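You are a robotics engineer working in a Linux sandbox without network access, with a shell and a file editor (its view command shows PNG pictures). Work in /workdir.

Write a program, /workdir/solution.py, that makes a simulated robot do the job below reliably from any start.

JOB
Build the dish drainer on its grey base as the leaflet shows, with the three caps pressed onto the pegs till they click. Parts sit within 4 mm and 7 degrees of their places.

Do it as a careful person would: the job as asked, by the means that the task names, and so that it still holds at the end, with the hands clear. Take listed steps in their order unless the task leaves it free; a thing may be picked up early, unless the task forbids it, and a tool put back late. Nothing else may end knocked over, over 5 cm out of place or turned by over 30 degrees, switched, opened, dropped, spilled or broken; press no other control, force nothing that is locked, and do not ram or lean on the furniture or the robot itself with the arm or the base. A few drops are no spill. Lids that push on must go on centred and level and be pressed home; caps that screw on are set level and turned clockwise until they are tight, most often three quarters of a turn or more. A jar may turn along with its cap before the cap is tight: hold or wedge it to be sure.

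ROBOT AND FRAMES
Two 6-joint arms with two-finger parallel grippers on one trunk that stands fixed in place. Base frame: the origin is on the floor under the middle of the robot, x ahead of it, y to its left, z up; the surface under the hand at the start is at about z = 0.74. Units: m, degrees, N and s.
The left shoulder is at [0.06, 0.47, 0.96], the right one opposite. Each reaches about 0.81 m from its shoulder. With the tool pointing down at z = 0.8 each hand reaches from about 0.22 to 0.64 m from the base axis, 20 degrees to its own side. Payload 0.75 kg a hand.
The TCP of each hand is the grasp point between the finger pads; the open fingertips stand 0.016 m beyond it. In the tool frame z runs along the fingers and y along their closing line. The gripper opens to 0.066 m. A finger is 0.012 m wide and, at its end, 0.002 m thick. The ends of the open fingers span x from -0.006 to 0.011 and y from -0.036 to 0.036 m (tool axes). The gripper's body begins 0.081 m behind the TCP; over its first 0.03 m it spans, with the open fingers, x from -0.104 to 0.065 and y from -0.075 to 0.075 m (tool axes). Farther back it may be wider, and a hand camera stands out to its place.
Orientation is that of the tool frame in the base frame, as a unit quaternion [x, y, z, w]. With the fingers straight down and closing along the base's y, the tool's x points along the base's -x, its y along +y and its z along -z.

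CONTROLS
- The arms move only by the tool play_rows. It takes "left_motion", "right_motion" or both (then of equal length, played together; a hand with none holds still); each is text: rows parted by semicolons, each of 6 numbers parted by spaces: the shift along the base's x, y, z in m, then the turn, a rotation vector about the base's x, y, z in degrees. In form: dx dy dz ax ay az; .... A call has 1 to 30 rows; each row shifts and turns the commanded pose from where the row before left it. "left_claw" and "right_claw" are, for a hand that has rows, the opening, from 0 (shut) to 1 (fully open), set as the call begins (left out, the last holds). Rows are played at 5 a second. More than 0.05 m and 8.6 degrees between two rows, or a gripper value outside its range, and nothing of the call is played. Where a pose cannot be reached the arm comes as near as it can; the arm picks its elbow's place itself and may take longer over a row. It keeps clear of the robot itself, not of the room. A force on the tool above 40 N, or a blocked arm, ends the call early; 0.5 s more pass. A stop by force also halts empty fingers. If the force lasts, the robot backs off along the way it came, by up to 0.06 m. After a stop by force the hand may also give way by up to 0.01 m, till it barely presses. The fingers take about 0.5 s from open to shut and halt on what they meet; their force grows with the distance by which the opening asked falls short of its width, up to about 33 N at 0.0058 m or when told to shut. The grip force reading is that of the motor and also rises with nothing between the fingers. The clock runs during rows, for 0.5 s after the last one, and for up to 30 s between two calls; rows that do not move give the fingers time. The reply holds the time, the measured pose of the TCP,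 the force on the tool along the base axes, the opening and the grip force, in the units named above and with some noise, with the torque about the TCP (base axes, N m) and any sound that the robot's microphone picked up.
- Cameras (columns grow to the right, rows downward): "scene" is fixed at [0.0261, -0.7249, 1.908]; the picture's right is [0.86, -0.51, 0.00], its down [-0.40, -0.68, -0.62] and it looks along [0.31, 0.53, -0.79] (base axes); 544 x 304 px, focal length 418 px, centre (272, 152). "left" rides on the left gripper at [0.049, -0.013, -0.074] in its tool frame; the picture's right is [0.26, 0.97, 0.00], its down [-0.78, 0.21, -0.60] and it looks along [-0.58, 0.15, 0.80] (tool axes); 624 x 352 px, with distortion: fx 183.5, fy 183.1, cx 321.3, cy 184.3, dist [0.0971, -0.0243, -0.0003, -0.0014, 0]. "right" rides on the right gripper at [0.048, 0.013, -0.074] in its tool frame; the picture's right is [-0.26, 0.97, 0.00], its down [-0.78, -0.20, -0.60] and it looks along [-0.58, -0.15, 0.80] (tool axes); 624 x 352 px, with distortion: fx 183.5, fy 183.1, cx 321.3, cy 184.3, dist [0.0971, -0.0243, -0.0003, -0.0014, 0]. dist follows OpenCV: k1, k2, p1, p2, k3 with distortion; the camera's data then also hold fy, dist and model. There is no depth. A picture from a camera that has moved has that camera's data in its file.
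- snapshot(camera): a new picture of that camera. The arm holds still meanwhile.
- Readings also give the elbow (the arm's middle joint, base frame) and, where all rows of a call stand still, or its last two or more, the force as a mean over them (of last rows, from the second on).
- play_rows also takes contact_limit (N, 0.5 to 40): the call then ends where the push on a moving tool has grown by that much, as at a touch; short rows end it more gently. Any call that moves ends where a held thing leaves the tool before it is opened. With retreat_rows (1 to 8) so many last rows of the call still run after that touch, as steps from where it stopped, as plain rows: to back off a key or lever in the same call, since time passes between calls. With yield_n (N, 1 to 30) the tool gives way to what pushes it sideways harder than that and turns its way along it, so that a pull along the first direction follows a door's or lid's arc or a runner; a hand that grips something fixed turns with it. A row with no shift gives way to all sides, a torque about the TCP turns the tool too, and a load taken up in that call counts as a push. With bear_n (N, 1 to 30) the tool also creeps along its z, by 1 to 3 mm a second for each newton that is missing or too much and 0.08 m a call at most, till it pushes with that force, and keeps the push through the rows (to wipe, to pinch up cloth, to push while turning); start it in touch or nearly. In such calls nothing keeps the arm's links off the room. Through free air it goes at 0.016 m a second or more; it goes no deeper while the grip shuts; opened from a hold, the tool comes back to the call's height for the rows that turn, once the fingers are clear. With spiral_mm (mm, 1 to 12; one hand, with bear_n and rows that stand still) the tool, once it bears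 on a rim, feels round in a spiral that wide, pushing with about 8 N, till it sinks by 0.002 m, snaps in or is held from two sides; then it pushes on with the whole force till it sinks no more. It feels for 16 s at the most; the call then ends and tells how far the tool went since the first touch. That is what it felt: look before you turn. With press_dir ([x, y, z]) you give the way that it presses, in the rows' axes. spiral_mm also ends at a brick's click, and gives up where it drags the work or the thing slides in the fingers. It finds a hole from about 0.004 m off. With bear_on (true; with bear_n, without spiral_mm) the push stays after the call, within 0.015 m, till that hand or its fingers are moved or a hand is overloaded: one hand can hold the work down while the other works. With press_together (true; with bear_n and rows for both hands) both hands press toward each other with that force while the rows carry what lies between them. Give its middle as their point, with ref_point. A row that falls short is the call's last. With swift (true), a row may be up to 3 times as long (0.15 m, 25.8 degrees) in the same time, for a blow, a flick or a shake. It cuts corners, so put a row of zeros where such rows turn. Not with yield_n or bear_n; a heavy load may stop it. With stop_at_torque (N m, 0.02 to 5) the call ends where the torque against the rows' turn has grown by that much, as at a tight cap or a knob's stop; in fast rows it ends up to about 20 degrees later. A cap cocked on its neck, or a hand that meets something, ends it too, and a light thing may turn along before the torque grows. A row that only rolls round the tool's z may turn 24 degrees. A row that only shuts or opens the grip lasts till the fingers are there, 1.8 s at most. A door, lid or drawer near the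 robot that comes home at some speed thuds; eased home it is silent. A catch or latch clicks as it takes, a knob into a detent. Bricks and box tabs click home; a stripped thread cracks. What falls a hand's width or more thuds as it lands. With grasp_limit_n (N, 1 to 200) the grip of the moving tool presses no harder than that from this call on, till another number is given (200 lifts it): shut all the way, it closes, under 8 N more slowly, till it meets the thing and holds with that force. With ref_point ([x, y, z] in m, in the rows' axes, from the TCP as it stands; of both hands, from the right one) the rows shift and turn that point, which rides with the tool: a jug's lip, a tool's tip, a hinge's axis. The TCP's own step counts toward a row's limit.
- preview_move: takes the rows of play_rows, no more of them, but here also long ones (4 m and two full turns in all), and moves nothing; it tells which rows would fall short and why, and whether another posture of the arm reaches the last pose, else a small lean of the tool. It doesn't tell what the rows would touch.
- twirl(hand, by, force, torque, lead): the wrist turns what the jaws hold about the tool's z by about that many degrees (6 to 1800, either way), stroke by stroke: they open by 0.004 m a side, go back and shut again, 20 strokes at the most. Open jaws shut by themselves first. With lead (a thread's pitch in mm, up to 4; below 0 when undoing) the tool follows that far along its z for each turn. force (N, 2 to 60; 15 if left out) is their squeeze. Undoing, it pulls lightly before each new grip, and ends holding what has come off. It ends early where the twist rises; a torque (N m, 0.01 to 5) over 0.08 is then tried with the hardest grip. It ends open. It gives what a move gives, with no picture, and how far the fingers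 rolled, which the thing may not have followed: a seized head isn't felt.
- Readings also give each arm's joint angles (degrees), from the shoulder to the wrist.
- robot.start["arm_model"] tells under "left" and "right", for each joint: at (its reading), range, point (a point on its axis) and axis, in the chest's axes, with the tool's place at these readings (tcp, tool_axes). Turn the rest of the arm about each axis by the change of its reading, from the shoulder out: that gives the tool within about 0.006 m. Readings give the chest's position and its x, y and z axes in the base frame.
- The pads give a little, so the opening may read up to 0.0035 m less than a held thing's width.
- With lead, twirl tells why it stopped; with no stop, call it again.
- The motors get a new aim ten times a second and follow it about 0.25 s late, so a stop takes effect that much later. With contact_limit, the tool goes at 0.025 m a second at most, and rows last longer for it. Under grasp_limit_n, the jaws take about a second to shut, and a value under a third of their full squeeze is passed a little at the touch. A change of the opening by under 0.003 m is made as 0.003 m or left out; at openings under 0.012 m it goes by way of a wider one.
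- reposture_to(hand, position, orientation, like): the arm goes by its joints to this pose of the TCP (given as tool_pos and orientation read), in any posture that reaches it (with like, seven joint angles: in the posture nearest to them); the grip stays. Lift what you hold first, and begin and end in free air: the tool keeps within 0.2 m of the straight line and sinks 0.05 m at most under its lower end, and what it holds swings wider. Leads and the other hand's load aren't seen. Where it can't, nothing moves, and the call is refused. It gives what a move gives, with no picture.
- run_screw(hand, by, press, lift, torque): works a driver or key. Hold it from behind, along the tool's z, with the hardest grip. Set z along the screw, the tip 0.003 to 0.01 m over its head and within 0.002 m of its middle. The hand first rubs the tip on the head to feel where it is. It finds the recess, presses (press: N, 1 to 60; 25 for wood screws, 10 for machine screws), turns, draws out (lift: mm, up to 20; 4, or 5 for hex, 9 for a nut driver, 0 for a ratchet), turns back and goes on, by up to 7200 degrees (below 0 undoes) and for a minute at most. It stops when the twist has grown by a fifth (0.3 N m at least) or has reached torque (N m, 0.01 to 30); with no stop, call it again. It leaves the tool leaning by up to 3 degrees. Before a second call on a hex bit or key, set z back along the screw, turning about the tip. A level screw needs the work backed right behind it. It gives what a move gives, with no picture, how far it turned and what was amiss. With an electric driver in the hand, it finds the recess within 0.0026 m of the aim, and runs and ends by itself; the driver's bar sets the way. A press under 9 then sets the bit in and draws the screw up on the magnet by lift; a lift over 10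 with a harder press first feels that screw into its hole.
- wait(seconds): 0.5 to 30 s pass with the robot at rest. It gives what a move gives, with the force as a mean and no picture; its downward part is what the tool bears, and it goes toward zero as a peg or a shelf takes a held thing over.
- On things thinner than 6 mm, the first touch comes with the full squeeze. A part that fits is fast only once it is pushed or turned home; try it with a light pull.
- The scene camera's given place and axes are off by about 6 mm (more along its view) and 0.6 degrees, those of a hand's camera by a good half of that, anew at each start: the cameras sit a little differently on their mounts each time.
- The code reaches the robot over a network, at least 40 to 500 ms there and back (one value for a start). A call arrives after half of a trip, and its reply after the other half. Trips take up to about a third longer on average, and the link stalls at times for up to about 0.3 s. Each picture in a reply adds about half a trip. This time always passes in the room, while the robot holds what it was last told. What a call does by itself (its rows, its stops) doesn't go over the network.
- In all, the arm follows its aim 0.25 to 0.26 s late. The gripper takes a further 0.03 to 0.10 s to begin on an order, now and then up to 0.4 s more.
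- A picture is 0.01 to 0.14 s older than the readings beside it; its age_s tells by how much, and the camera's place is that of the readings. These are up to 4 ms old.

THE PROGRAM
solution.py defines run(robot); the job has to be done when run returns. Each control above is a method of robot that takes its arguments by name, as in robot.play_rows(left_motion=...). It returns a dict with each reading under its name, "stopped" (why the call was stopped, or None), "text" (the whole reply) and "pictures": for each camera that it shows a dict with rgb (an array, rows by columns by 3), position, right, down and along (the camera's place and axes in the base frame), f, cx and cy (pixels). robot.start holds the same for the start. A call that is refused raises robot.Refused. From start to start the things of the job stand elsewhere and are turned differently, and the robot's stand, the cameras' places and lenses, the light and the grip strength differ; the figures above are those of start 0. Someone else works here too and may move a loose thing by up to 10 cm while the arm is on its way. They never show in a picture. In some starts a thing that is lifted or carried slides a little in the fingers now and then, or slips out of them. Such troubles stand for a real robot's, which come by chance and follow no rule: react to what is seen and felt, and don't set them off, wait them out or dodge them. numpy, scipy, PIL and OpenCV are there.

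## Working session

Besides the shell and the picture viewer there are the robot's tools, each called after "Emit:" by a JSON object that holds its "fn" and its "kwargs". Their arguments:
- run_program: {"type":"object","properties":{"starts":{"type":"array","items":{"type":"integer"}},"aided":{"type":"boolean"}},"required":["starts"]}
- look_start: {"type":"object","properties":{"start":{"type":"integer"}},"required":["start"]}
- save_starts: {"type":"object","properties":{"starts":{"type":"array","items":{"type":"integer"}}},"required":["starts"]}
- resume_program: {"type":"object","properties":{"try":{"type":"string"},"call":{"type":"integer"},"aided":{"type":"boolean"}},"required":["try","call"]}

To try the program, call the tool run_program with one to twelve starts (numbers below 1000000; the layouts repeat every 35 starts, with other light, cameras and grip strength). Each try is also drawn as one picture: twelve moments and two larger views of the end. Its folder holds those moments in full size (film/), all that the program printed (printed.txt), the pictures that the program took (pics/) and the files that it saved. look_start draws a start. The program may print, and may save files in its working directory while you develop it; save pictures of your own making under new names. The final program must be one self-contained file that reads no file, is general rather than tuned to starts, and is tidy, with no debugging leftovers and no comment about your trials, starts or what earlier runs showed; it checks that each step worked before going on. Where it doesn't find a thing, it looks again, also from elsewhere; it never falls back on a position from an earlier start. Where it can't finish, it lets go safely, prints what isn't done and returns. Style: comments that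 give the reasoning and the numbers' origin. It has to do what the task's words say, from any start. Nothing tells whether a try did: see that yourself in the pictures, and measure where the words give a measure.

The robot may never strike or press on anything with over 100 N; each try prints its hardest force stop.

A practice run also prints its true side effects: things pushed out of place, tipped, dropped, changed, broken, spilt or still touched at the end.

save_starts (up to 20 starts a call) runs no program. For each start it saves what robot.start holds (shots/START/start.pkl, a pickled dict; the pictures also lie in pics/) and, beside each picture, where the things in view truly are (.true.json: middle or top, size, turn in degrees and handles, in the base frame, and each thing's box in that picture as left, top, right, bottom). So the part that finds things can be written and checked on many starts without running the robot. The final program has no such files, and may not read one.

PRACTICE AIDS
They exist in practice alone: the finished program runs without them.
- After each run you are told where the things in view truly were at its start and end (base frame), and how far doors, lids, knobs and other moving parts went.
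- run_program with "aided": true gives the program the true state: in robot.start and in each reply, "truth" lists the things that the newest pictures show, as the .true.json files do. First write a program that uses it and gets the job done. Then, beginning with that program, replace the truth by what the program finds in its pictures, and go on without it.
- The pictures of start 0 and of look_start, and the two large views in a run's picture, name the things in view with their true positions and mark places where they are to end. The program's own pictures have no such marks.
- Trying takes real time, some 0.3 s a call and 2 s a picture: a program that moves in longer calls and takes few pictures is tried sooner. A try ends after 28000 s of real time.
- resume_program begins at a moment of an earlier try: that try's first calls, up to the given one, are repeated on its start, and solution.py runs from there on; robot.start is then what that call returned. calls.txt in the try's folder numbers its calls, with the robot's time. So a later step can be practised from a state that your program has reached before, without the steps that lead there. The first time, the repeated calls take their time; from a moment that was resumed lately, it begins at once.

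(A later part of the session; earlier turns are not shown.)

```bash
cd /workdir && cat src/j_scene.py src/g_arm.py
```

```text
# ----------------------------------------------------------------------------
# The things of this job, and how they are told in a set of pictures
# ----------------------------------------------------------------------------
AREA = Plane((0.1, -0.85), (0.92, 0.9))     # all that the arms reach, with room for a bar's far end

# Where hoops and pegs stand in their holder; a hoop's holes are narrow, a peg can lean by 3 degrees.
HOLDER_SLOTS = {"hoop": [flat(0.044 * i, 0.028, 90 * DEG, 0.005) for i in range(-2, 3)],
                "peg": [shift(0.066 * i, -0.065, 0.005) for i in range(-1, 2)]}
IN_HOLE = {"hoop": sigma(0.4, 0.4, 0.3, 1.5, 0.2, 0.4), "peg": sigma(0.4, 0.4, 0.3, 1.5, 1.5, 0)}


STANDS_ON = {"hoop rail": "bearer", "peg rail": "bearer", "hoop": "hoop rail", "peg": "peg rail", "cap": "peg", "cup": "peg rail"}


class Spot:
    """A place for a part: its pose under a parent, how deep it goes in there, and the part that is in it."""

    def __init__(self, kind, T, parent=None, entry=0.0):
        self.kind, self.T, self.parent, self.entry = kind, T, parent, entry
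        self.supports, self.body = [], None

    def goal(self):
        """A seat follows the parts under it, which have some play in their own seats."""
        if not self.supports or any(seat.body is None for seat in self.supports):
            return self.T if self.parent is None else self.parent.world() @ self.T
        poses = [seat.body.world() @ inv(seat.T) @ self.T for seat in self.supports]
        if len(poses) == 1:
            return poses[0]
        a, b = (apply(T, (apply(inv(self.T), seat.T[:3, 3])[0], 0, 0)) for T, seat in zip(poses, self.supports))
        return flat(*(a + b)[:2] / 2, np.arctan2(*(b - a)[1::-1]), (self.parent.world() @ self.T)[2, 3])


class Scene(World):
    def __init__(self):
        super().__init__()
        counts = {"tray": 1, "holder": 1, **{kind: len(seats) for kind, seats in STEPS}}
        self.parts = {kind: [self.add(Node(kind, np.eye(4), None, kind), np.zeros(6)) for _ in range(n)]
                      for kind, n in counts.items()}
        self.tray, self.holder = self.parts["tray"][0], self.parts["holder"][0]
        self.rails = self.parts["hoop rail"] + self.parts["peg rail"]
        self.edge, self.table, self.margin = 0.0, None, 0.0015
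        self.seats = {}
        for kind, poses in STEPS:
            self.seats[kind] = [Spot(KINDS[kind], T, self.tray, KINDS[kind].entry) for T in poses]
            for i, seat in enumerate(self.seats[kind]):
                below = self.seats.get(STANDS_ON.get(kind), [])
                seat.supports = below[i:i + 1] if kind == "cap" else below
        self.slots = {kind: [Spot(KINDS[kind], T, self.holder, 0.019) for T in poses] for kind, poses in HOLDER_SLOTS.items()}
        for kind, slots in self.slots.items():
            for slot, body in zip(slots, self.parts[kind]):
                slot.body, body.T, body.parent = body, slot.T, self.holder

    def missing(self):
        return [body for bodies in self.parts.values() for body in bodies if body not in self.bodies]

    def unfilled(self):
        """The kinds of the empty seats, in the leaflet's order."""
        return [kind for kind, seats in self.seats.items() for seat in seats if seat.body is None]

    def spots(self, kind):
        """The seats and slots for this sort of part, as far as what carries them is there."""
        return [spot for spot in self.seats.get(kind, []) + self.slots.get(kind, []) if all(seat.body for seat in spot.supports)]

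    def spot_of(self, body):
        return next((spot for spot in self.seats.get(body.kind, []) + self.slots.get(body.kind, []) if spot.body is body), None)

    def vacate(self, body):
        if spot := self.spot_of(body):
            spot.body = None

    @contextlib.contextmanager
    def imagined(self):
        saved = self.save()
        spots = {spot: spot.body for spots in (*self.seats.values(), *self.slots.values()) for spot in spots}
        yield
        self.restore(saved)
        for spot, body in spots.items():
            spot.body = body

    def imagine(self, body, spot):
        self.vacate(body)
        body.T, body.parent, spot.body = spot.T, spot.parent, body

    def lose(self, body):
        """The body is not where it was thought; that place is kept as where to look first."""
        self.forget(body)
        self.vacate(body)
        body.T, body.parent, body.doubts = body.world(), None, 0

    def settle(self, body):
        """Tells from a part's pose whether it is home in a seat or slot, stands on the table or lies astray."""
        X, feet = body.world(), KINDS[body.kind].feet
        self.vacate(body)
        lean = np.cross(X[:3, 2], UP)
        upright = pose(rot(lean) @ X[:3, :3], X[:3, 3])
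        for spot in self.spots(body.kind):
            goal = spot.goal()
            # Of the headings in which the part looks alike it takes the seat's, since other seats follow it.
            turn = max(spot.kind.turns, key=lambda turn: goal[:3, 0] @ (X @ turn)[:3, 0])
            off = apply(X @ turn, feet) - apply(goal, feet)
            # A seat leaves under 2 mm of play, and what stands on its rim is 7 mm higher at least; so a part at
            # the right height is in it. One that others are seated on is there, however little of it shows.
            measure = 1 + 2 * any(seat.body and spot in seat.supports for seats in self.seats.values() for seat in seats)
            near = np.abs(off[:, 2]).max() < 0.003 * measure and np.linalg.norm(off[:, :2], axis=1).max() < 0.0045 * measure
            if spot.body is None and near and X[2, 2] > np.cos(5 * DEG * measure):
                T = shift(0, 0, goal[2, 3] - X[2, 3]) @ (X if body.kind in IN_HOLE else upright) @ turn
                spot.body = body
                return self.put(body, inv(spot.parent.world()) @ T, IN_HOLE.get(body.kind, level(0.7, 0.3)), spot.parent)
        for floor, parent in ((TABLE_Z, None), (TABLE_Z + 0.006, self.tray)):
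            if np.abs(apply(X, feet)[:, 2] - floor).max() < 0.0028 and X[2, 2] > np.cos(5 * DEG):
                T = shift(0, 0, floor - X[2, 3]) @ upright
                return self.put(body, T if parent is None else inv(parent.T) @ T, level(1, 0.5), parent)
        return self.put(body, X, sigma(1.5, 1.5, 1.5, 2, 1, 1))

    def obstacles(self, *without):
        return Obstacles((body.shape, body.world()) for body in self.bodies if body not in without)

    def prior(self, body):
        return IN_HOLE[body.kind] if body.parent is self.holder else level(6, 3)

    def find_edge(self, pictures):
        """The table's near edge runs across, somewhere before the tray: the floor turns to bare top there."""
        bare, seen = AREA.lay(self, pictures, TABLE_Z, lambda picture: picture.bare)
        x, y = AREA.xy[:, 0, 0], AREA.xy[0, :, 1]
        middle = np.abs(y - self.tray.T[1, 3]) < 0.4
        share = (bare * seen)[:, middle].sum(1) / (seen[:, middle].sum(1) + 5)
        rise = np.convolve(share, np.repeat([1, -1], 8), "same") * (x < self.tray.T[0, 3] - 0.1)
        self.edge = x[np.argmax(rise)]

    def bound_table(self):
        """Things are put down only between those that stood there, and not behind the tray, where the leaflet leans."""
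        points = np.vstack([apply(body.world(), body.shape.P) for body in self.bodies])
        self.table = np.array([(self.edge, points[:, 1].min()), (self.tray.T[0, 3] + 0.13, points[:, 1].max())])

    def riders(self, body):
        return [one for ones in self.parts.values() for one in ones if one.parent is body]

    def confirm(self, pictures, body, T, spread):
        """Tries the body near T. Returns how well its edges and its colour agree with the pictures, up to 2."""
        self.put(body, T, spread)
        for rider in self.riders(body):
            self.put(rider, rider.T, IN_HOLE.get(rider.kind, level(1, 0.5)) / 3, body)
        views, group = best_views(self, pictures, body, 3), [body] + self.riders(body)
        shown, fitting = np.array(list(self.fit(views, group, scan=True).values())).T
        fitting, colour = shown @ fitting / (shown.sum() + 1), np.mean([colour_share(self, views, one) for one in group])
        log("confirm %s %s: %.0f %.2f colour %.2f" % (body.kind, body.place().round(3), shown.sum(), fitting, colour))  #dev
        return (fitting + colour) * (fitting > 0.3 and colour > 0.6)

    def take_best(self, pictures, body, tries, least=1.25):
        """Confirms the tries in turn till one is beyond doubt, and keeps the best."""
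        before = self.save()
        best = (least, before)
        for arguments in tries:
            quality = self.confirm(pictures, body, *arguments)
            if quality > best[0]:
                best = (quality, self.save())
            self.restore(before)
            if quality > 1.65:
                break
        self.restore(best[1])
        return body in self.bodies

    def find_standing(self, pictures, body):
        on_table = AREA.xy[..., 0] > self.edge
        found = [T for score, T in find(self, pictures, body.kind, AREA, allowed=on_table) if score > 0.6]
        if not self.riders(body):
            return self.take_best(pictures, body, [(T, level(6, 3)) for T in found])
        turned = [T @ flat(0, 0, turn) for T in found[:2] for turn in np.array((0, np.pi)) + np.pi * (T[:2, 0] @ body.T[:2, 0] < 0)]
        return self.take_best(pictures, body, [(T, level(8, 4)) for T in turned])

    def find_part(self, pictures, body):
        """One that was lost over a seat may have fallen into it."""
        seats = [spot.goal() for spot in self.spots(body.kind) if spot.body is None and spot.parent in self.bodies]
        tries = [(shift(0, 0, 0.003) @ T, sigma(3, 3, 4, 3, 3, 2)) for T in seats if np.linalg.norm(T[:2, 3] - body.T[:2, 3]) < 0.04]
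        if self.take_best(pictures, body, tries, 1.55) or body.kind not in HOLDER_SLOTS and self.find_standing(pictures, body):
            return True
        return False

    def sort_rails(self, pictures, rails):
        """The rails differ by their holes alone, which also tell the peg rail's ends apart."""
        poses = [[rail.T, rail.T @ flat(0, 0, np.pi)] for rail in rails]
        views = [best_views(self, pictures, rail, 3) for rail in rails]
        contrast = np.array([[[hole_contrast(self, seen, SHAPES[rail.kind], T) for T in both] for seen, both in zip(views, poses)]
                             for rail in rails])
        log("holes", str(contrast[-2:].astype(float).round(2).tolist()))  #dev
        for i, j in zip(*linear_sum_assignment(-contrast.max(2))):
            self.put(rails[i], poses[j][contrast[i, j].argmax()], level(2, 1))
            rails[i].shape = SHAPES[rails[i].kind]

    def find_parts(self, pictures):
        """Large things first: each makes the cameras' places surer and explains its colour away for the next."""
        if self.tray not in self.bodies and not self.find_standing(pictures, self.tray):
            return []
        if not self.edge:
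            self.find_edge(pictures)
        if self.holder not in self.bodies:
            self.find_standing(pictures, self.holder)
        wanted = [body for body in self.rails + [one for kind in ("bearer", "hoop", "peg", "cup", "cap") for one in self.parts[kind]]
                  if body not in self.bodies and body.parent is None]
        rails = [body for body in wanted if body in self.rails]
        for rail in rails:
            rail.shape = SHAPES["rail"]
        for body in wanted:
            self.find_part(pictures, body)
        if rails and all(rail in self.bodies for rail in rails):
            self.sort_rails(pictures, rails)
        else:
            for rail in rails:
                self.forget(rail)
        return [body for body in wanted if body in self.bodies]


# ----------------------------------------------------------------------------
# Driving an arm. Each joint is a spring with dry friction: its command has to
# lead it by the sag under its load, plus a band of play toward where it goes.
# ----------------------------------------------------------------------------
GIVE = np.array([0.2, 0.14, 0.15, 0.4, 0.4, 0.8]) * DEG     # turn of each joint per N m
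REACH = 0.586           # shoulder to wrist; the straight arm's 0.606 leaves no room to steer
FULL_GAP = 0.066
STILL = np.array([0.03, 0.04, 0.06, 0.1, 0.08, 0.15]) * DEG    # not worth a move: each is some 0.3 mm at the tool


class Stopped(Exception):
    """A move ended early."""


def weight_torques(hand, q):
    """What the links' weights (0.8, 0.7 and 0.8 kg explain the sag) do to the joints."""
    T, points, axes = forward(hand, q)
    masses = ((1, (points[1] + points[2]) / 2, 0.8), (2, (points[2] + points[4]) / 2, 0.7), (3, points[4] + 0.09 * T[:3, 2], 0.8))
    return np.array([sum(9.81 * m * axes[j] @ np.cross(UP, at - points[j]) for link, at, m in masses if link >= j)
                     for j in range(3)] + [0, 0, 0])


class Arm(Hand):
    def __init__(self, world, name, robot):
        super().__init__(world, name, robot.start)
        self.robot = robot
        self.read(robot.start)
        self.claw, self.wide, self.hold, self.failed = 1.0, np.zeros(6), None, []
        self.lose_command()

    def read(self, reply):
        name, mirror = self.name, -1 if self.name == "left" else 1
        angles = np.delete(reply[name + "_joint angles"], 2) * DEG * (mirror, 1, 1, mirror, 1, mirror)
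        self.q = refine(name, angles, pose(Rotation.from_quat(reply[name + "_orientation"]).as_matrix(), reply[name + "_tool_pos"]))
        self.gap, self.force = reply[name + "_finger_gap"], np.array(reply[name + "_contact_force"])
        self.tool.T = self.tool_at(self.q)
        self.heard = " ".join(line for line in reply.get("text", "").splitlines() if line.startswith("heard"))

    def sag_and_play(self, q):
        """The shoulder's friction grows with its load; the bands were measured in small steps to and fro."""
        load = weight_torques(self.name, q)
        return -GIVE * load, np.array([0.3, 0.11 * abs(load[1]) + 0.03, 0.58, 0.1, 0.1, 0.36]) * DEG + self.wide

    def lose_command(self):
        """At the start and after a stop the command is not known exactly."""
        self.bias, self.side = np.zeros(6), np.zeros(6)
        self.command = forward(self.name, self.q + self.sag_and_play(self.q)[0])[0]

    def lead(self):
        return refine(self.name, refine(self.name, self.q, self.command), self.command) - self.q

    def play(self, commands, still=0, **options):
        """Takes the command through these poses, in rows that stay under the limits of 0.05 m and 8.6 degrees."""
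        rows = []
        for T in commands:
            step = np.r_[T[:3, 3] - self.command[:3, 3], rotvec(T[:3, :3] @ self.command[:3, :3].T) / DEG]
            n = 1 + int(max(np.linalg.norm(step[:3]) / 0.049, np.linalg.norm(step[3:]) / 8.5))
            rows += [step / n] * n
            self.command = T
        rows += [np.zeros(6)] * still
        for i in range(0, len(rows), 30):
            text = ";".join(" ".join("%.6f" % v for v in row) for row in rows[i:i + 30])
            reply = self.robot.play_rows(**{self.name + "_motion": text, self.name + "_claw": self.claw}, **options)
            for arm in self.world.hands.values():
                arm.read(reply)
            if reply["stopped"] or "out of reach" in reply["text"]:
                self.lose_command()
                if "commanded pose is now the measured one" in reply["text"]:
                    self.command = forward(self.name, self.q)[0]
                raise Stopped(reply["stopped"] or "out of reach")
        return reply

    def follow(self, path, still=0, learn=True, push=np.zeros(6)):
        """Takes the joints through these readings. In free air, what is left of the lead is learnt as bias.
        'push' is a force and a torque that the tool is to exert at the end."""
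        before, last, side, commands = self.q, self.q.copy(), self.side.copy(), []
        for i, q in enumerate(path):
            moving = np.abs(q - last) > STILL
            side[moving], last[moving] = np.sign(q - last)[moving], q[moving]
            sag, play = self.sag_and_play(q)
            strain = GIVE * (push @ jacobian(self.name, q)) * (i + 1) / len(path)
            commands.append(forward(self.name, last + sag + self.bias + play * side + strain)[0])
        self.play(commands, still)
        self.side = side
        if learn:
            short = (last - self.q) * (last != before)
            far = np.abs(last - before).max() > 8 * DEG
            self.bias += short * (0.6 if far else np.array([0.4, 0.4, 0.35, 0.25, 0.25, 0.25]))
            self.wide += short * side * (0.03 if far else 0.08)

    def line(self, T, step=0.02, still=0, learn=True):
        """Straight to the true pose T."""
        A = self.tool_at(self.q)
        way, turn = T[:3, 3] - A[:3, 3], rotvec(T[:3, :3] @ A[:3, :3].T)
        n = 1 + int(max(np.linalg.norm(way) / step, np.linalg.norm(turn) / (6 * DEG)))
        self.through([pose(rot(turn * s) @ A[:3, :3], A[:3, 3] + way * s) for s in np.arange(1, n + 1) / n], still, learn)

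    def miss(self, T, lever=0.05):
        way = untwist(inv(T) @ self.tool_at(self.q))
        return np.linalg.norm(way[:3]) + lever * np.linalg.norm(way[3:])

    def settle(self, T, within=0.7 * MM, step=0.02):
        """The motors' aims come in steps of about 0.5 mm at the tool, so there is no coming nearer than that."""
        for _ in range(4):
            self.line(T, step)
            if self.miss(T) < within:
                break

    def pull_in(self, T, stretch=0.0):
        """T, drawn level toward the shoulder as far as it is out of reach."""
        w = wrist_of(self.name, self.nominal(T))
        over = np.hypot(*w[:2]) - np.sqrt(max((REACH + stretch) ** 2 - w[2] ** 2, 0.01))
        return shift(*-unit(w[:2]) * max(over, 0)) @ T

    def across(self, A, B, step=0.035):
        """Poses after A up to B. Lean and turn change apart, so that what is level at both ends stays level,
        and the turn goes the way round that the hand's joint allows."""
        ends = []
        for T in (A, B):
            R = T[:3, :3] @ pointing()
            turn = np.arctan2(R[1, 0] - R[0, 1], R[0, 0] + R[1, 1])
            azimuth = np.arctan2(*wrist_of(self.name, T)[1::-1])
            ends.append(np.r_[T[:3, 3], rotvec(rot(-turn * UP) @ R), azimuth + wrap(turn - azimuth)])
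        change = ends[1] - ends[0]
        n = 1 + int(max(np.linalg.norm(change[:3]) / step, np.linalg.norm(change[3:]) / (7 * DEG)))
        return [self.pull_in(pose(rot(v[6] * UP) @ rot(v[3:6]) @ pointing(), v[:3]))
                for v in np.linspace(*ends, n + 1)[1:]]

    def climb(self, T, z, start=None):
        """Straight up or down over T to the height z, in steps that begin and end short."""
        start = T[2, 3] if start is None else start
        s = np.linspace(0, 1, 3 + int(abs(z - start) / 0.03))[1:]
        self.through([self.pull_in(shift(0, 0, start - T[2, 3] + (z - start) * k) @ T) for k in s * s * (3 - 2 * s)])

    def through(self, poses, still=0, learn=True):
        self.follow(list(itertools.accumulate(poses, lambda q, P: self.angles_for(P, q), initial=self.q))[1:], still, learn)

    def grip(self, gap, rows=3):
        self.claw = float(np.clip(gap / FULL_GAP, 0, 1))
        self.play([], rows)

    def look(self):
        picture = self.world.take(self, self.robot.snapshot(camera=self.name)["pictures"][self.name])
        picture.n = self.robot.n  #dev
        return picture
```

```bash
cd /workdir && cat src/k_moves.py
```

```text
# ----------------------------------------------------------------------------
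# Choosing the next move
# ----------------------------------------------------------------------------
RELAY = 5.0     # the cost of putting a part down for the other hand or for another grasp
HOPELESS = 300.0


def filling(shape, T):
    """Points all through the box round a part, 15 mm apart at most."""
    axes = [np.linspace(a, b, 2 + int((b - a) / 0.015)) for a, b in zip(np.maximum(shape.low, (-1, -1, 0)), shape.high)]
    return apply(T, list(itertools.product(*axes)))


def distance_to(shape, T, points):
    """How far the points lie outside the box round a part."""
    local = apply(inv(T), points)
    return np.linalg.norm(np.maximum(np.maximum(shape.low - local, local - shape.high), 0), axis=-1)


def free_spots(scene, body, keep_clear=()):
    """Places on the table with room for the fingers; for a bearer also the tray's floor between the pockets."""
    kind, (low, high) = KINDS[body.kind], scene.table
    long = kind.shape.high[0] > 0.05
    grid = Plane(low, high, 0.03 if long else 0.02).xy.reshape(-1, 2)
    taken = [(other.shape, other.world()) for other in scene.bodies if other is not body and other.parent is None]
    spots = []
    for yaw in np.array((0, 30, 60, 90, 120, 150) if long else (0,)) * DEG:
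        points = filling(kind.shape, flat(0, 0, yaw, TABLE_Z))
        points = points[points[:, 2] < TABLE_Z + MM] + np.c_[grid, np.zeros(len(grid))][:, None]
        margin = -0.03 if long else 0.012       # a bar's end may stand over the edge
        free = ((points[..., :2] > low + (margin, 0)) & (points[..., :2] < high)).all((1, 2)) & (grid[:, 0] > low[0] + 0.025)
        for shape, T in taken + list(keep_clear):
            free[free] = distance_to(shape, T, points[free]).min(1, initial=1) > 0.02
        spots += [Spot(kind, flat(x, y, yaw, TABLE_Z)) for x, y in grid[free]]
    if body.kind == "bearer" and not keep_clear:
        spots += [Spot(kind, flat(x, 0, 90 * DEG, 0.006), scene.tray) for x in np.linspace(-0.07, 0.07, 8)]
    return spots


def stops(scene, body):
    """Where a part can be left for a while. A cap would stay on a peg for good, and a hoop stands only in holes."""
    holes = [] if body.kind in ("cap", "cup") else [spot for spot in scene.spots(body.kind) if spot.body is None]
    return holes + ([] if body.kind == "hoop" else free_spots(scene, body))


def toll(spot):
    """A hole is hard to hit, and a peg that stands on the table falls over easily."""
    return RELAY * (2 if spot.entry else 3 if spot.kind.name == "peg" else 1)


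def site_of(scene, body, spot=None, obstacles=None):
    """Where the body is, or would be in the spot."""
    return Site(scene.hands.values(), KINDS[body.kind], body.world() if spot is None else spot.goal(), obstacles,
                spot is not None and spot.entry, margin=scene.margin)


def rough_cost(start, end):
    return (start.cost.min(1) + end.cost.min(1) + start.kind.cost).min()


def best_route(scene, bodies, seat):
    """The cheapest way of one of these parts into the seat, straight or by way of other spots.
    Returns the cost, the part and the legs, each as arm, grasp and spot."""
    best, seats = (HOPELESS, None, []), scene.seats[seat.kind.name]
    ends = {body: [site_of(scene, body, spot, obstacles) for spot in (None, seat)]
            for body in bodies for obstacles in [scene.obstacles(body)]}
    for relayed in (False, True):
        for body in sorted(bodies, key=lambda body: rough_cost(*ends[body])):
            # A part taken from another seat leaves that to be filled again.
            start, end = ends[body]
            extra, spots = 3 * RELAY * (scene.spot_of(body) in seats), []
            if relayed:
                if extra or best[0] < RELAY + start.best_hold()[0] + end.best_hold()[0]:
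                    continue
                spots = [spot for spot in stops(scene, body) if spot is not seat]
            relays = [site_of(scene, body, spot, start.obstacles) for spot in spots]
            cost, legs = best_legs(start, end, relays, [toll(spot) for spot in spots], best[0] - extra - 0.5 * relayed)
            if legs:
                best = (cost + extra, body, [(arm, G, seat if i is None else spots[i]) for arm, G, i in legs])
    return best


def next_route(scene, name):
    """The hardest seat comes first, while the hand has most room and the others can serve as relays."""
    seats, parts = scene.seats[name], scene.parts[name]
    loose = [body for body in parts if scene.spot_of(body) not in seats]
    starts = [site_of(scene, body) for body in loose]

    def hardness(seat):
        end = site_of(scene, loose[0], seat)
        return min(min(rough_cost(start, end) for start in starts), 50) + end.cost.min()

    order = sorted(seats, key=hardness, reverse=True)
    for i, seat in enumerate(order):
        if seat.body is None:
            easier = [other.body for other in order[i + 1:] if other.body is not None and name != "cap"]
            route = best_route(scene, loose + easier, seat)
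            if route[2]:
                return route
    return HOPELESS, None, []


def build_cost(scene, starts, T):
    """Roughly what the whole job costs with the tray at T, if nothing is in the hands' way."""
    total = 0.0
    for name, seats in STEPS:
        kind = KINDS[name]
        ends = [Site(scene.hands.values(), kind, T @ seat, seated=True) for seat in seats]
        direct = np.array([[rough_cost(start, end) for end in ends] for start in starts[name]])
        alone = [np.array([(site.cost.min(1) + kind.cost).min() for site in sites]) for sites in (starts[name], ends)]
        relayed = alone[0][:, None] + alone[1] + RELAY * (3.5 if name in HOLDER_SLOTS else 1.8)
        cost = np.minimum(np.minimum(direct, relayed), HOPELESS)
        total += cost[linear_sum_assignment(cost)].sum()
    return total


def swept(scene, way):
    """The tray's poses along a straight way."""
    return [(scene.tray.shape, shift(*way * s) @ scene.tray.T) for s in np.linspace(0, 1, 2 + int(np.linalg.norm(way) / 0.02))[1:]]


def in_the_way(scene, way):
    """The things that the tray would come within 12 mm of, unless it is that near them already and stays so."""
    things = []
    for body in scene.bodies:
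        if body.parent is None and body is not scene.tray and np.linalg.norm(body.place() - scene.tray.place()) < 0.5:
            points = filling(body.shape, body.T)
            now = distance_to(scene.tray.shape, scene.tray.T, points).min()
            if min(distance_to(shape, T, points).min() for shape, T in swept(scene, way)) < min(now - 0.001, 0.012):
                things.append(body)
    return things


def obstacles_later(scene, body, way):
    """The things on the table, and the drainer as it will stand when this body's turn comes."""
    T, before = shift(*way) @ scene.tray.T, list(scene.seats)[:list(scene.seats).index(body.kind)]
    return Obstacles([(scene.tray.shape, T)] + [(SHAPES[name], T @ seat.T) for name in before for seat in scene.seats[name]]
                     + [(one.shape, one.world()) for one in scene.bodies if one not in (body, scene.tray) and one.kind not in before])


def to_put_aside(scene, way):
    """What is in the tray's way, and what the drainer would hem in."""
    things = in_the_way(scene, way)
    for body in scene.parts["cap"] + scene.parts["cup"]:
        if body not in things and body.parent is None and np.linalg.norm(body.place() - scene.tray.place() - way) < 0.3:
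            now, later = (site_of(scene, body, None, obstacles).best_hold()[0]
                          for obstacles in (scene.obstacles(body), obstacles_later(scene, body, way)))
            if later > now + RELAY:
                things.append(body)
    return things


def best_aside(scene, body, way):
    """The cost and the leg that takes the body out of the tray's way, to where it can be taken up again."""
    kind, later = KINDS[body.kind], obstacles_later(scene, body, way)
    start = site_of(scene, body, None, scene.obstacles(body))
    ends = [Site(start.arms, kind, shift(*way) @ scene.tray.T @ seat.T, later, True) for seat in scene.seats[body.kind]]
    spots, both = free_spots(scene, body, swept(scene, way)), Obstacles(start.obstacles.bodies + later.bodies)
    relays = [site_of(scene, body, spot, both) for spot in spots]
    cost, legs = best_legs(start, min(ends, key=lambda end: end.cost.min()), relays, [RELAY] * len(spots), HOPELESS, 2) if spots else (0, [])
    return (cost, (*legs[0][:2], spots[legs[0][2]])) if legs else (HOPELESS, None)


def best_tow(scene, way):
    """The tray follows straight if its rim is pulled where the way from its middle crosses it, but for
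    the corners and the pockets. Returns cost, arm and grasp."""
    tray, half = scene.tray, scene.tray.shape.high[:2] - 0.0015
    ahead = way[:2] @ tray.T[:2, :2]
    point = ahead / np.abs(ahead / half).max()
    on_end = abs(point[0]) / half[0] > abs(point[1]) / half[1]
    point[int(on_end)] = np.clip(point[int(on_end)], -0.08, 0.08)
    grasps = np.array([pose(pointing(90 * on_end + yaw, tilt), (*point, 0.027)) for yaw in (0, 180) for tilt in (0, 10, 20, 30, 38)])
    obstacles, best = scene.obstacles(tray), (HOPELESS, None, None)
    for arm in scene.hands.values():
        for G, cost in zip(grasps, sum(strain(arm, T @ grasps) for T in (tray.T, shift(*way) @ tray.T)) / 2):
            poses = [shift(*way * s) @ tray.T @ G for s in (0, 0.33, 0.67, 1)]
            if cost < best[0] and obstacles.clearance(poses + [backed_off(arm, poses[i], 0.05) for i in (0, 3)], 0.02) > 0.004:
                best = (cost, arm, G)
    return best


def rehearse(scene, way, turn, limit):
    """Goes through the whole job in thought and returns its cost."""
    with scene.imagined():
        total = 0.0
        if turn:
            scene.turn_round(scene.tray)
        for body in to_put_aside(scene, way):
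            cost, leg = best_aside(scene, body, way)
            if leg is None:
                return np.inf
            total += cost / 2
            scene.imagine(body, leg[2])
        if way.any():
            total += best_tow(scene, way)[0]
            scene.tray.T = shift(*way) @ scene.tray.T
        while total < limit and (to_do := scene.unfilled()):
            cost, body, legs = next_route(scene, to_do[0])
            log("  think", to_do[0], "%.0f" % cost, *[leg[0].name[0] for leg in legs])  #dev
            if not legs:
                return total + HOPELESS * len(to_do)
            total += cost
            scene.imagine(body, legs[-1][2])
        return total


def plan_tray(scene):
    """Both arms are short for this table. Returns how far the tray is best pulled, and whether the drainer
    is best built in it turned round: the tray's ends are alike, but the leaflet has the peg rail at the back."""
    tray = scene.tray
    starts = {name: [site_of(scene, body) for body in scene.parts[name]] for name in KINDS}
    front = filling(tray.shape, tray.T)[:, 0].min()
    room, options = front - scene.edge, []
    pulls = np.unique(np.r_[np.linspace(0, max(room, 0), 5), np.maximum(room + np.array([0.02, 0.038, 0.055]), 0)])
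    for dx, dy in itertools.product(pulls, np.linspace(-0.1, 0.1, 9)):
        way = np.array([-dx, dy, 0])
        things = in_the_way(scene, way)
        for turn in (0, np.pi)[:1 if scene.riders(tray) else 2]:
            T = shift(*way) @ tray.T @ flat(0, 0, turn)
            # The tray may stand over the table's edge as far as nothing that is pushed home tips it. The stand begins at 0.17.
            steady = all((T @ seat)[0, 3] > scene.edge + (0.015 if name == "cap" else -0.015) for name, seats in STEPS for seat in seats)
            if scene.holder not in things and (not way.any() or steady and T[0, 3] > scene.edge + 0.07 and front - dx > 0.18):
                effort = 4 * way.any() + 30 * np.linalg.norm(way) + 400 * max(dx - room, 0) + 80 * (T[0, 1] < -0.5)
                options.append((effort + 2 * RELAY * len(things) + build_cost(scene, starts, T), effort, way, turn))
    best = (np.inf, np.zeros(3), 0)
    for tried, (least, effort, way, turn) in enumerate(sorted(options, key=lambda option: option[0])):
        if least > best[0] - RELAY or tried > (5 if best[0] < HOPELESS else 15):
            break
        cost = effort + rehearse(scene, way, turn, best[0] - effort)
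        log(" rehearsed %.0f %.0f" % (least, cost), way.round(3), turn)  #dev
        best = min(best, (cost, way, turn), key=lambda option: option[0])
    log("tray plan %.0f" % best[0], best[1].round(3), best[2], "room %.3f" % room)  #dev
    return best[1:]


def best_stop(scene, arm, body):
    """Where a part that is still held after some trouble goes best: into a seat, else somewhere to be taken anew."""
    seats = [seat for seat in scene.seats[body.kind] if seat.body is None and seat in scene.spots(body.kind)]
    obstacles, best, options = scene.obstacles(body), (np.inf, None), []
    for spot in seats + [spot for spot in stops(scene, body) if spot not in seats]:
        site = Site([arm], spot.kind, spot.goal(), obstacles, spot.entry, inv(body.T)[None], scene.margin)
        site.cost += (spot not in seats) * toll(spot) + 5 * np.linalg.norm(spot.goal()[:3, 3] - body.place())
        options.append((site, spot))
    for site, spot in sorted(options, key=lambda option: option[0].cost.min()):
        if site.cost.min() < best[0]:
            best = min(best, (site.best_hold()[0], spot), key=lambda option: option[0])
    return best[1]
```

```bash
cd /workdir && sed -n 1,300p src/m_job.py
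```

```text
# ----------------------------------------------------------------------------
# The job
# ----------------------------------------------------------------------------
class Trouble(Exception):
    """A step did not work; the job goes on from what is known now."""


class Failed(Trouble):
    """A step did not work, and the hold may be to blame."""


class GiveUp(Exception):
    """There is nothing left to try."""


def absent(shown, fitting, pixels, coloured):
    """Whether a thing's edges and its colour together say that it is not there."""
    return (shown > 6 and fitting < 0.35 and coloured < 0.7 or shown > 20 and fitting < 0.2
            or pixels > 150 and coloured < 0.35 and (shown < 6 or fitting < 0.6))


def surely_absent(shown, fitting, pixels, coloured):
    """The same, but proof against glare and against a thing of which only a sliver shows."""
    return shown > 25 and fitting < 0.2 or pixels > 1500 and coloured < 0.3 and fitting < 0.6


def between_fingers(arm, body):
    """The pads give by up to 3.5 mm."""
    return -0.0055 < arm.gap - KINDS[body.kind].width < 0.004


class Job:
    def __init__(self, robot):
        self.scene = Scene()
        self.arms = self.scene.hands = {name: Arm(self.scene, name, robot) for name in HANDS}
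        self.load = dict.fromkeys(self.arms.values())
        self.sweeps, self.tray_set = 0, False

    # ---- getting about ----
    def travel(self, arm, T, margin=0.022):
        for other in self.arms.values():
            if other is not arm:
                self.park(other)
        self.fly(arm, T, margin)

    def fly(self, arm, T, margin=0.022):
        """Up, across at the lowest height that clears everything, and down."""
        A, body = arm.tool_at(arm.q), self.load[arm]
        obstacles = self.scene.obstacles(body)
        hull = None if body is None else load_hull(body.shape, body.T)
        gap = arm.claw * FULL_GAP if body is None else arm.gap
        # Tall things that are lost are most likely still standing near by.
        lowest = max(min(A[2, 3], T[2, 3]), 0.9 if self.scene.missing() else 0)
        for z in np.arange(lowest, max(lowest + 0.001, 1.09), 0.015):
            top = [arm.pull_in(shift(0, 0, max(z - P[2, 3], 0)) @ P) for P in (A, T)]
            path = arm.across(*top)
            if obstacles.clearance(top[:1] + path, gap, hull) > margin:
                break
        if z > A[2, 3] + 0.002:
            arm.climb(A, z)
        arm.through(path)
        if z > T[2, 3] + 0.002:
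            arm.climb(T, T[2, 3], z)

    def park(self, arm):
        T = pose(pointing(), SHOULDER[arm.name] * (1, 1.1, 1) + (0.2, 0, 0.07))
        if arm.miss(T) > 0.05:
            self.fly(arm, T, 0.04)

    def view(self, arm, target, yaw, distance=0.36):
        """Takes a picture with the target 8 degrees ahead of the fingers' line, the middle of what they leave free."""
        target = np.array([target[0], target[1], TABLE_Z])
        outward = unit((target - SHOULDER[arm.name]) * (1, 1, 0))
        for lean in sorted(range(-24, 41, 4), key=lambda lean: abs(lean - 1)):
            R = rot(np.cross(outward, UP) * lean * DEG) @ pointing(yaw)
            T = pose(R, target - R @ (arm.camera.T[:3, 3] + distance * unit(np.array([-0.15, 0, 1]))))
            if np.isfinite(strain(arm, T)):
                break
        else:
            T = arm.pull_in(pose(rot(np.cross(outward, UP) * 25 * DEG) @ pointing(yaw), target - 0.12 * outward + 0.27 * UP))
        body = self.load[arm]
        hull = None if body is None else load_hull(body.shape, body.T)
        obstacles = self.scene.obstacles(body)
        for _ in range(8):
            if obstacles.clearance([T], arm.gap, hull) > 0.03:
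                break
            T = arm.pull_in(shift(0, 0, 0.015) @ T)
        self.travel(arm, T, 0.03)
        return arm.look()

    # ---- seeing ----
    def sweep(self):
        """Sideways views each cover a strip across the table, forward ones a strip along it.
        Each further sweep looks from other places."""
        scene, pictures = self.scene, []
        middle = scene.tray.T[:2, 3] if scene.tray.T[0, 3] else np.array([0.47, 0.05])
        off = 0.06 * np.sqrt(self.sweeps) * heading(2.4 * self.sweeps + 0.8)[:2]
        self.sweeps += 1
        for arm, side in zip(self.arms.values(), (1, -1)):
            if self.load[arm] is None and any(self.load.values()):
                continue
            for ahead, aside, yaw in ((0, 0, -80), (0, 0.05, -25), (-0.15, 0.14, -10), (0, 0.29, -80), (0, 0.52, -70), (0.03, 0.38, 0)):
                pictures.append(self.view(arm, middle + off + (ahead, side * aside), side * yaw))
                if len(pictures) == 1 and scene.tray not in scene.bodies:
                    score, T = find(scene, pictures, "tray", AREA, count=1)[0]
                    middle = T[:2, 3] if score > 0.6 else middle
        return pictures

    def survey(self):
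        """Finds the parts and the arms' errors together."""
        scene, pictures = self.scene, []
        for arm in self.arms.values():
            self.park(arm)
        fresh = scene.save()
        for _ in range(3):
            pictures = pictures[-12:] + self.sweep()
            scene.restore(fresh)
            for arm in self.arms.values():
                share = scene.fit_mount(arm, [picture for picture in pictures if picture.hand is arm])
                log("mount %.2f" % share)  #dev
            for picture in pictures:
                scene.pose_hands(picture)
                scene.prepare(picture)
            before = scene.save()
            align(scene, pictures, Plane((0.15, -0.7), (0.8, 0.8), 0.007))
            scene.find_parts(pictures)
            scene.refit(pictures, before, scene.prior)
            if not scene.missing():
                return scene.bound_table()
        raise Trouble("not found: " + ", ".join(body.kind for body in scene.missing()))

    def take_in(self, picture, body=None):
        """Fits what is near, but for things that are not where they were. Returns what shows of each."""
        scene = self.scene
        scene.pose_hands(picture)
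        eye = picture.hand.camera.place()
        near = [one for one in scene.bodies if np.linalg.norm(one.place() - eye) < eye[2] - TABLE_Z + 0.17 + 0.7 * one.shape.high.max()]
        saved = scene.save()
        fits = scene.fit([picture], near, scan=True)
        for carrier in (scene.tray, scene.holder):
            # One that was pushed takes all along that is in it.
            group = [one for one in near if carrier in one.chain()]
            shown, fitting = np.array([(0, 0)] + [fits[one] for one in group]).T
            if shown.sum() > 30 and shown @ fitting < 0.55 * shown.sum():
                usual = scene.save()
                scene.restore(saved)
                scene.loosen(carrier, level(8, 3))
                loose, wide = scene.save(), scene.fit([picture], near, scan=True)
                log("   CARRIER", carrier.kind, "%.0f of %.0f -> %.0f" % (shown @ fitting, shown.sum(), sum(np.prod(wide[one]) for one in group)), (untwist(inv(usual[0][carrier][0]) @ carrier.T) * U).round(1))  #dev
                if sum(np.prod(wide[one]) for one in group) > max(shown @ fitting + 0.25 * shown.sum(), 0.6 * shown.sum()):
                    saved, fits = loose, wide
                else:
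                    scene.restore(usual)
        colours = scene.support(picture)
        odd = [one for one in near if absent(*fits[one], *colours[one])]
        note_view(self, picture.hand, picture, saved, fits, colours, odd, [body] if body else [])  #dev
        if odd:
            scene.restore(saved)
            fits.update(scene.fit([picture], [one for one in near if one not in odd], scan=True))
        for one in near:
            one.doubts = one.doubts + 1 if one in odd else one.doubts * (colours[one][0] < 150)
        return {one: (*fits.get(one, (0, 0)), *colours[one]) for one in scene.bodies}

    def see(self, arm, body, *needed):
        """Takes a picture. The body is also tried farther from where it was: it may have slid in the fingers.
        It and the other needed things have to be there. Returns the picture."""
        scene, picture = self.scene, arm.look()
        seen, held = self.take_in(picture, body), body is self.load[arm]
        for measure in (6, 18) if held else (1,):
            saved, before = scene.save(), body.world()
            if held:
                self.slacken(body, measure)
            else:
                scene.loosen(body, level(8, 5) if abs(before[2, 3] - TABLE_Z) < 0.002 else sigma(3, 3, 4, 4, 4, 3))
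            wide = scene.fit([picture], [body], scan=True)[body]
            if np.prod(wide) > 1.05 * np.prod(seen[body][:2]) + 3:
                log("   WIDE", np.round(wide, 2), (untwist(inv(saved[0][body][0]) @ body.T) * U).round(1))  #dev
                # So large a shift may be larger still, along a bar, or the fit may have taken the neighbour.
                moved = not held and np.linalg.norm(body.place() - before[:3, 3]) > 0.007
                seen[body] = (99, 0, 999, 0) if moved else (*wide, *scene.support(picture)[body])
            else:
                scene.restore(saved)
            if not absent(*seen[body]):
                break
        for one in (*needed, body):
            if (absent if one is body else surely_absent)(*seen[one]):
                if one is not self.load[arm]:
                    scene.lose(one)
                raise Trouble("the %s is not where it was" % one.kind)
        body.doubts = 0
        return picture

    def search(self):
        """Looks for what is missing, first round where it was and then over the whole table."""
        scene = self.scene
        for body in scene.bodies:
            if body.doubts > 2 and body in scene.bodies and body not in self.load.values():
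                scene.lose(body)
        for wide in (False, True, True):
            lost = [body for body in scene.missing() if body.parent is None]
            if not lost:
                return
            log("SEARCH", wide, *[(body.kind, body.place().round(3)) for body in lost])  #dev
            pictures = self.sweep() if wide else [picture for body in lost[:2] for picture in self.look_round(body.place())]
            for picture in pictures:
                self.take_in(picture)
            checkpoint(self, "search")  #dev
            for body in scene.find_parts(pictures):
                scene.settle(body)
                log("  found", body.kind, body.place().round(3), scene.spot_of(body) is not None)  #dev
        if scene.missing():
            raise Trouble("not found: " + ", ".join(body.kind for body in scene.missing()))

    def look_round(self, place, distance=0.29):
        """Four views from different sides, by the nearer hand or by the one that is at work."""
        arm = min(self.arms.values(), key=lambda arm: np.linalg.norm(place - SHOULDER[arm.name]) - (self.load[arm] is not None))
        azimuth = np.arctan2(*(place - SHOULDER[arm.name])[1::-1])
        return [self.view(arm, place + 0.05 * heading(azimuth + (aside * DEG)), azimuth / DEG + yaw, distance)
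                for aside, yaw in ((180, 0), (-90, 55), (0, 0), (90, -55))]

    # ---- handling ----
    def opening(self, arm, body, hold):
        """As wide as the neighbours allow, up to 12 mm a side."""
        obstacles, width = self.scene.obstacles(body), KINDS[body.kind].width
        poses = [backed_off(arm, hold, way) for way in (0, 0.012, 0.025, 0.05)]
        gaps = np.minimum(width + np.array([0.024, 0.018, 0.013, 0.008]), FULL_GAP)
        return max(gaps, key=lambda gap: min(obstacles.clearance(poses, gap), (gap - width) / 2))

    def approach(self, arm, body, G):
        for way in (0.06, 0.022, 0.0):
            arm.hold = body.world() @ G
            if np.isinf(strain(arm, arm.hold, lenient=True)):
                raise Trouble("the %s is out of reach" % body.kind)
            T = backed_off(arm, body.world() @ G, way)
            if way > 0.05:
                self.travel(arm, T)
            else:
                arm.settle(T, 1.5 * MM)
            self.see(arm, body, *body.chain()[1:])
        if arm.miss(body.world() @ G) > 1.0 * MM:
            arm.settle(body.world() @ G, 1.0 * MM)

    def pick(self, arm, body, G):
        scene = self.scene
        log("PICK", arm.name, body.kind, body.place().round(3), describe(arm, body.world() @ G))  #dev
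        arm.claw = self.opening(arm, body, body.world() @ G) / FULL_GAP
        self.approach(arm, body, G)
        claw = arm.claw
        arm.grip(0)
        log("  shut", arm.gap, (untwist(inv(arm.tool.T) @ body.world() @ G) * U).round(1))  #dev
        if not between_fingers(arm, body):
            arm.grip(claw * FULL_GAP)
            scene.lose(body)
            raise Failed("the %s is not between the fingers" % body.kind)
        # The pads centre the part and square it up, but for a hoop's roll about its sleeve.
        T = twist(untwist(inv(arm.tool.T) @ body.world() @ G) * (1, 0, 1, body.kind == "hoop", 1, 0)) @ inv(G)
        if body.shape.boxes:
            turn = rot(np.cross(T[:3, 1], (0, np.sign(T[1, 1]), 0)))
            T = pose(turn @ T[:3, :3], T[:3, 3] * (1, 0, 1))
        scene.vacate(body)
        scene.put(body, T, sigma(0.7, 0.3, 0.7, 1.0 if body.kind in ("hoop", "cap") else 0.4, 1.5, 0.4), arm.tool, inv(T))
        self.load[arm] = body
        self.disturb(arm)
        A = arm.tool.T
        arm.through([shift(0, 0, up) @ A for up in np.linspace(0.004, 0.028, 7)])
        self.see_held(arm)

    def see_held(self, arm, *needed):
        if not between_fingers(arm, self.load[arm]):
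            raise Trouble("the %s has slipped out" % self.load[arm].kind)
        return self.see(arm, self.load[arm], *needed)

    def disturb(self, arm):
        """Whatever stands near the fingers may have been nudged."""
        for body in self.scene.bodies:
            if body.parent is None and distance_to(body.shape, body.T, arm.tool.place()) < 0.04:
                self.scene.loosen(body, sigma(0.4, 0.4, 0, 0, 0, 0.15))

    def slacken(self, body, measure=1.0):
        """A held part may have turned or slid between the pads."""
        roll = 1.0 if body.kind in ("hoop", "cap") else 0.2
        self.scene.loosen(body, sigma(0.5, 0.15, 0.5, roll, 1.5, 0.2) * measure, axes=inv(body.T))

    def show(self, arm, body, picture, hover):
        """Steel mirrors wood, and pine is lost before pine: holds the part before a plain ground near by."""
        scene, feet = self.scene, KINDS[body.kind].feet
        if scene.doubt(body, feet) < 0.5 * MM:
            return False
        obstacles, hull = scene.obstacles(body), load_hull(body.shape, body.T)
        ways = np.array([(*(radius * heading(angle))[:2], up) for radius, up in ((0.022, 0), (0.04, 0.01), (0.07, 0.03), (0.12, 0.09))
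                         for angle in np.arange(10) * 36 * DEG])
        options = [(scene.doubt(body, feet, scene.foresee(picture, body, T)) + np.linalg.norm(way) / 700, T)
                   for way in ways for T in [shift(*way) @ hover]
                   if np.isfinite(strain(arm, T)) and obstacles.clearance([T], arm.gap, hull) > 0.008]
        shown = False
        for expected, T in sorted(options, key=lambda option: option[0])[:2]:
            if scene.doubt(body, feet) > max(0.5 * MM, 1.2 * expected):
                self.fly(arm, T, 0.008)
```

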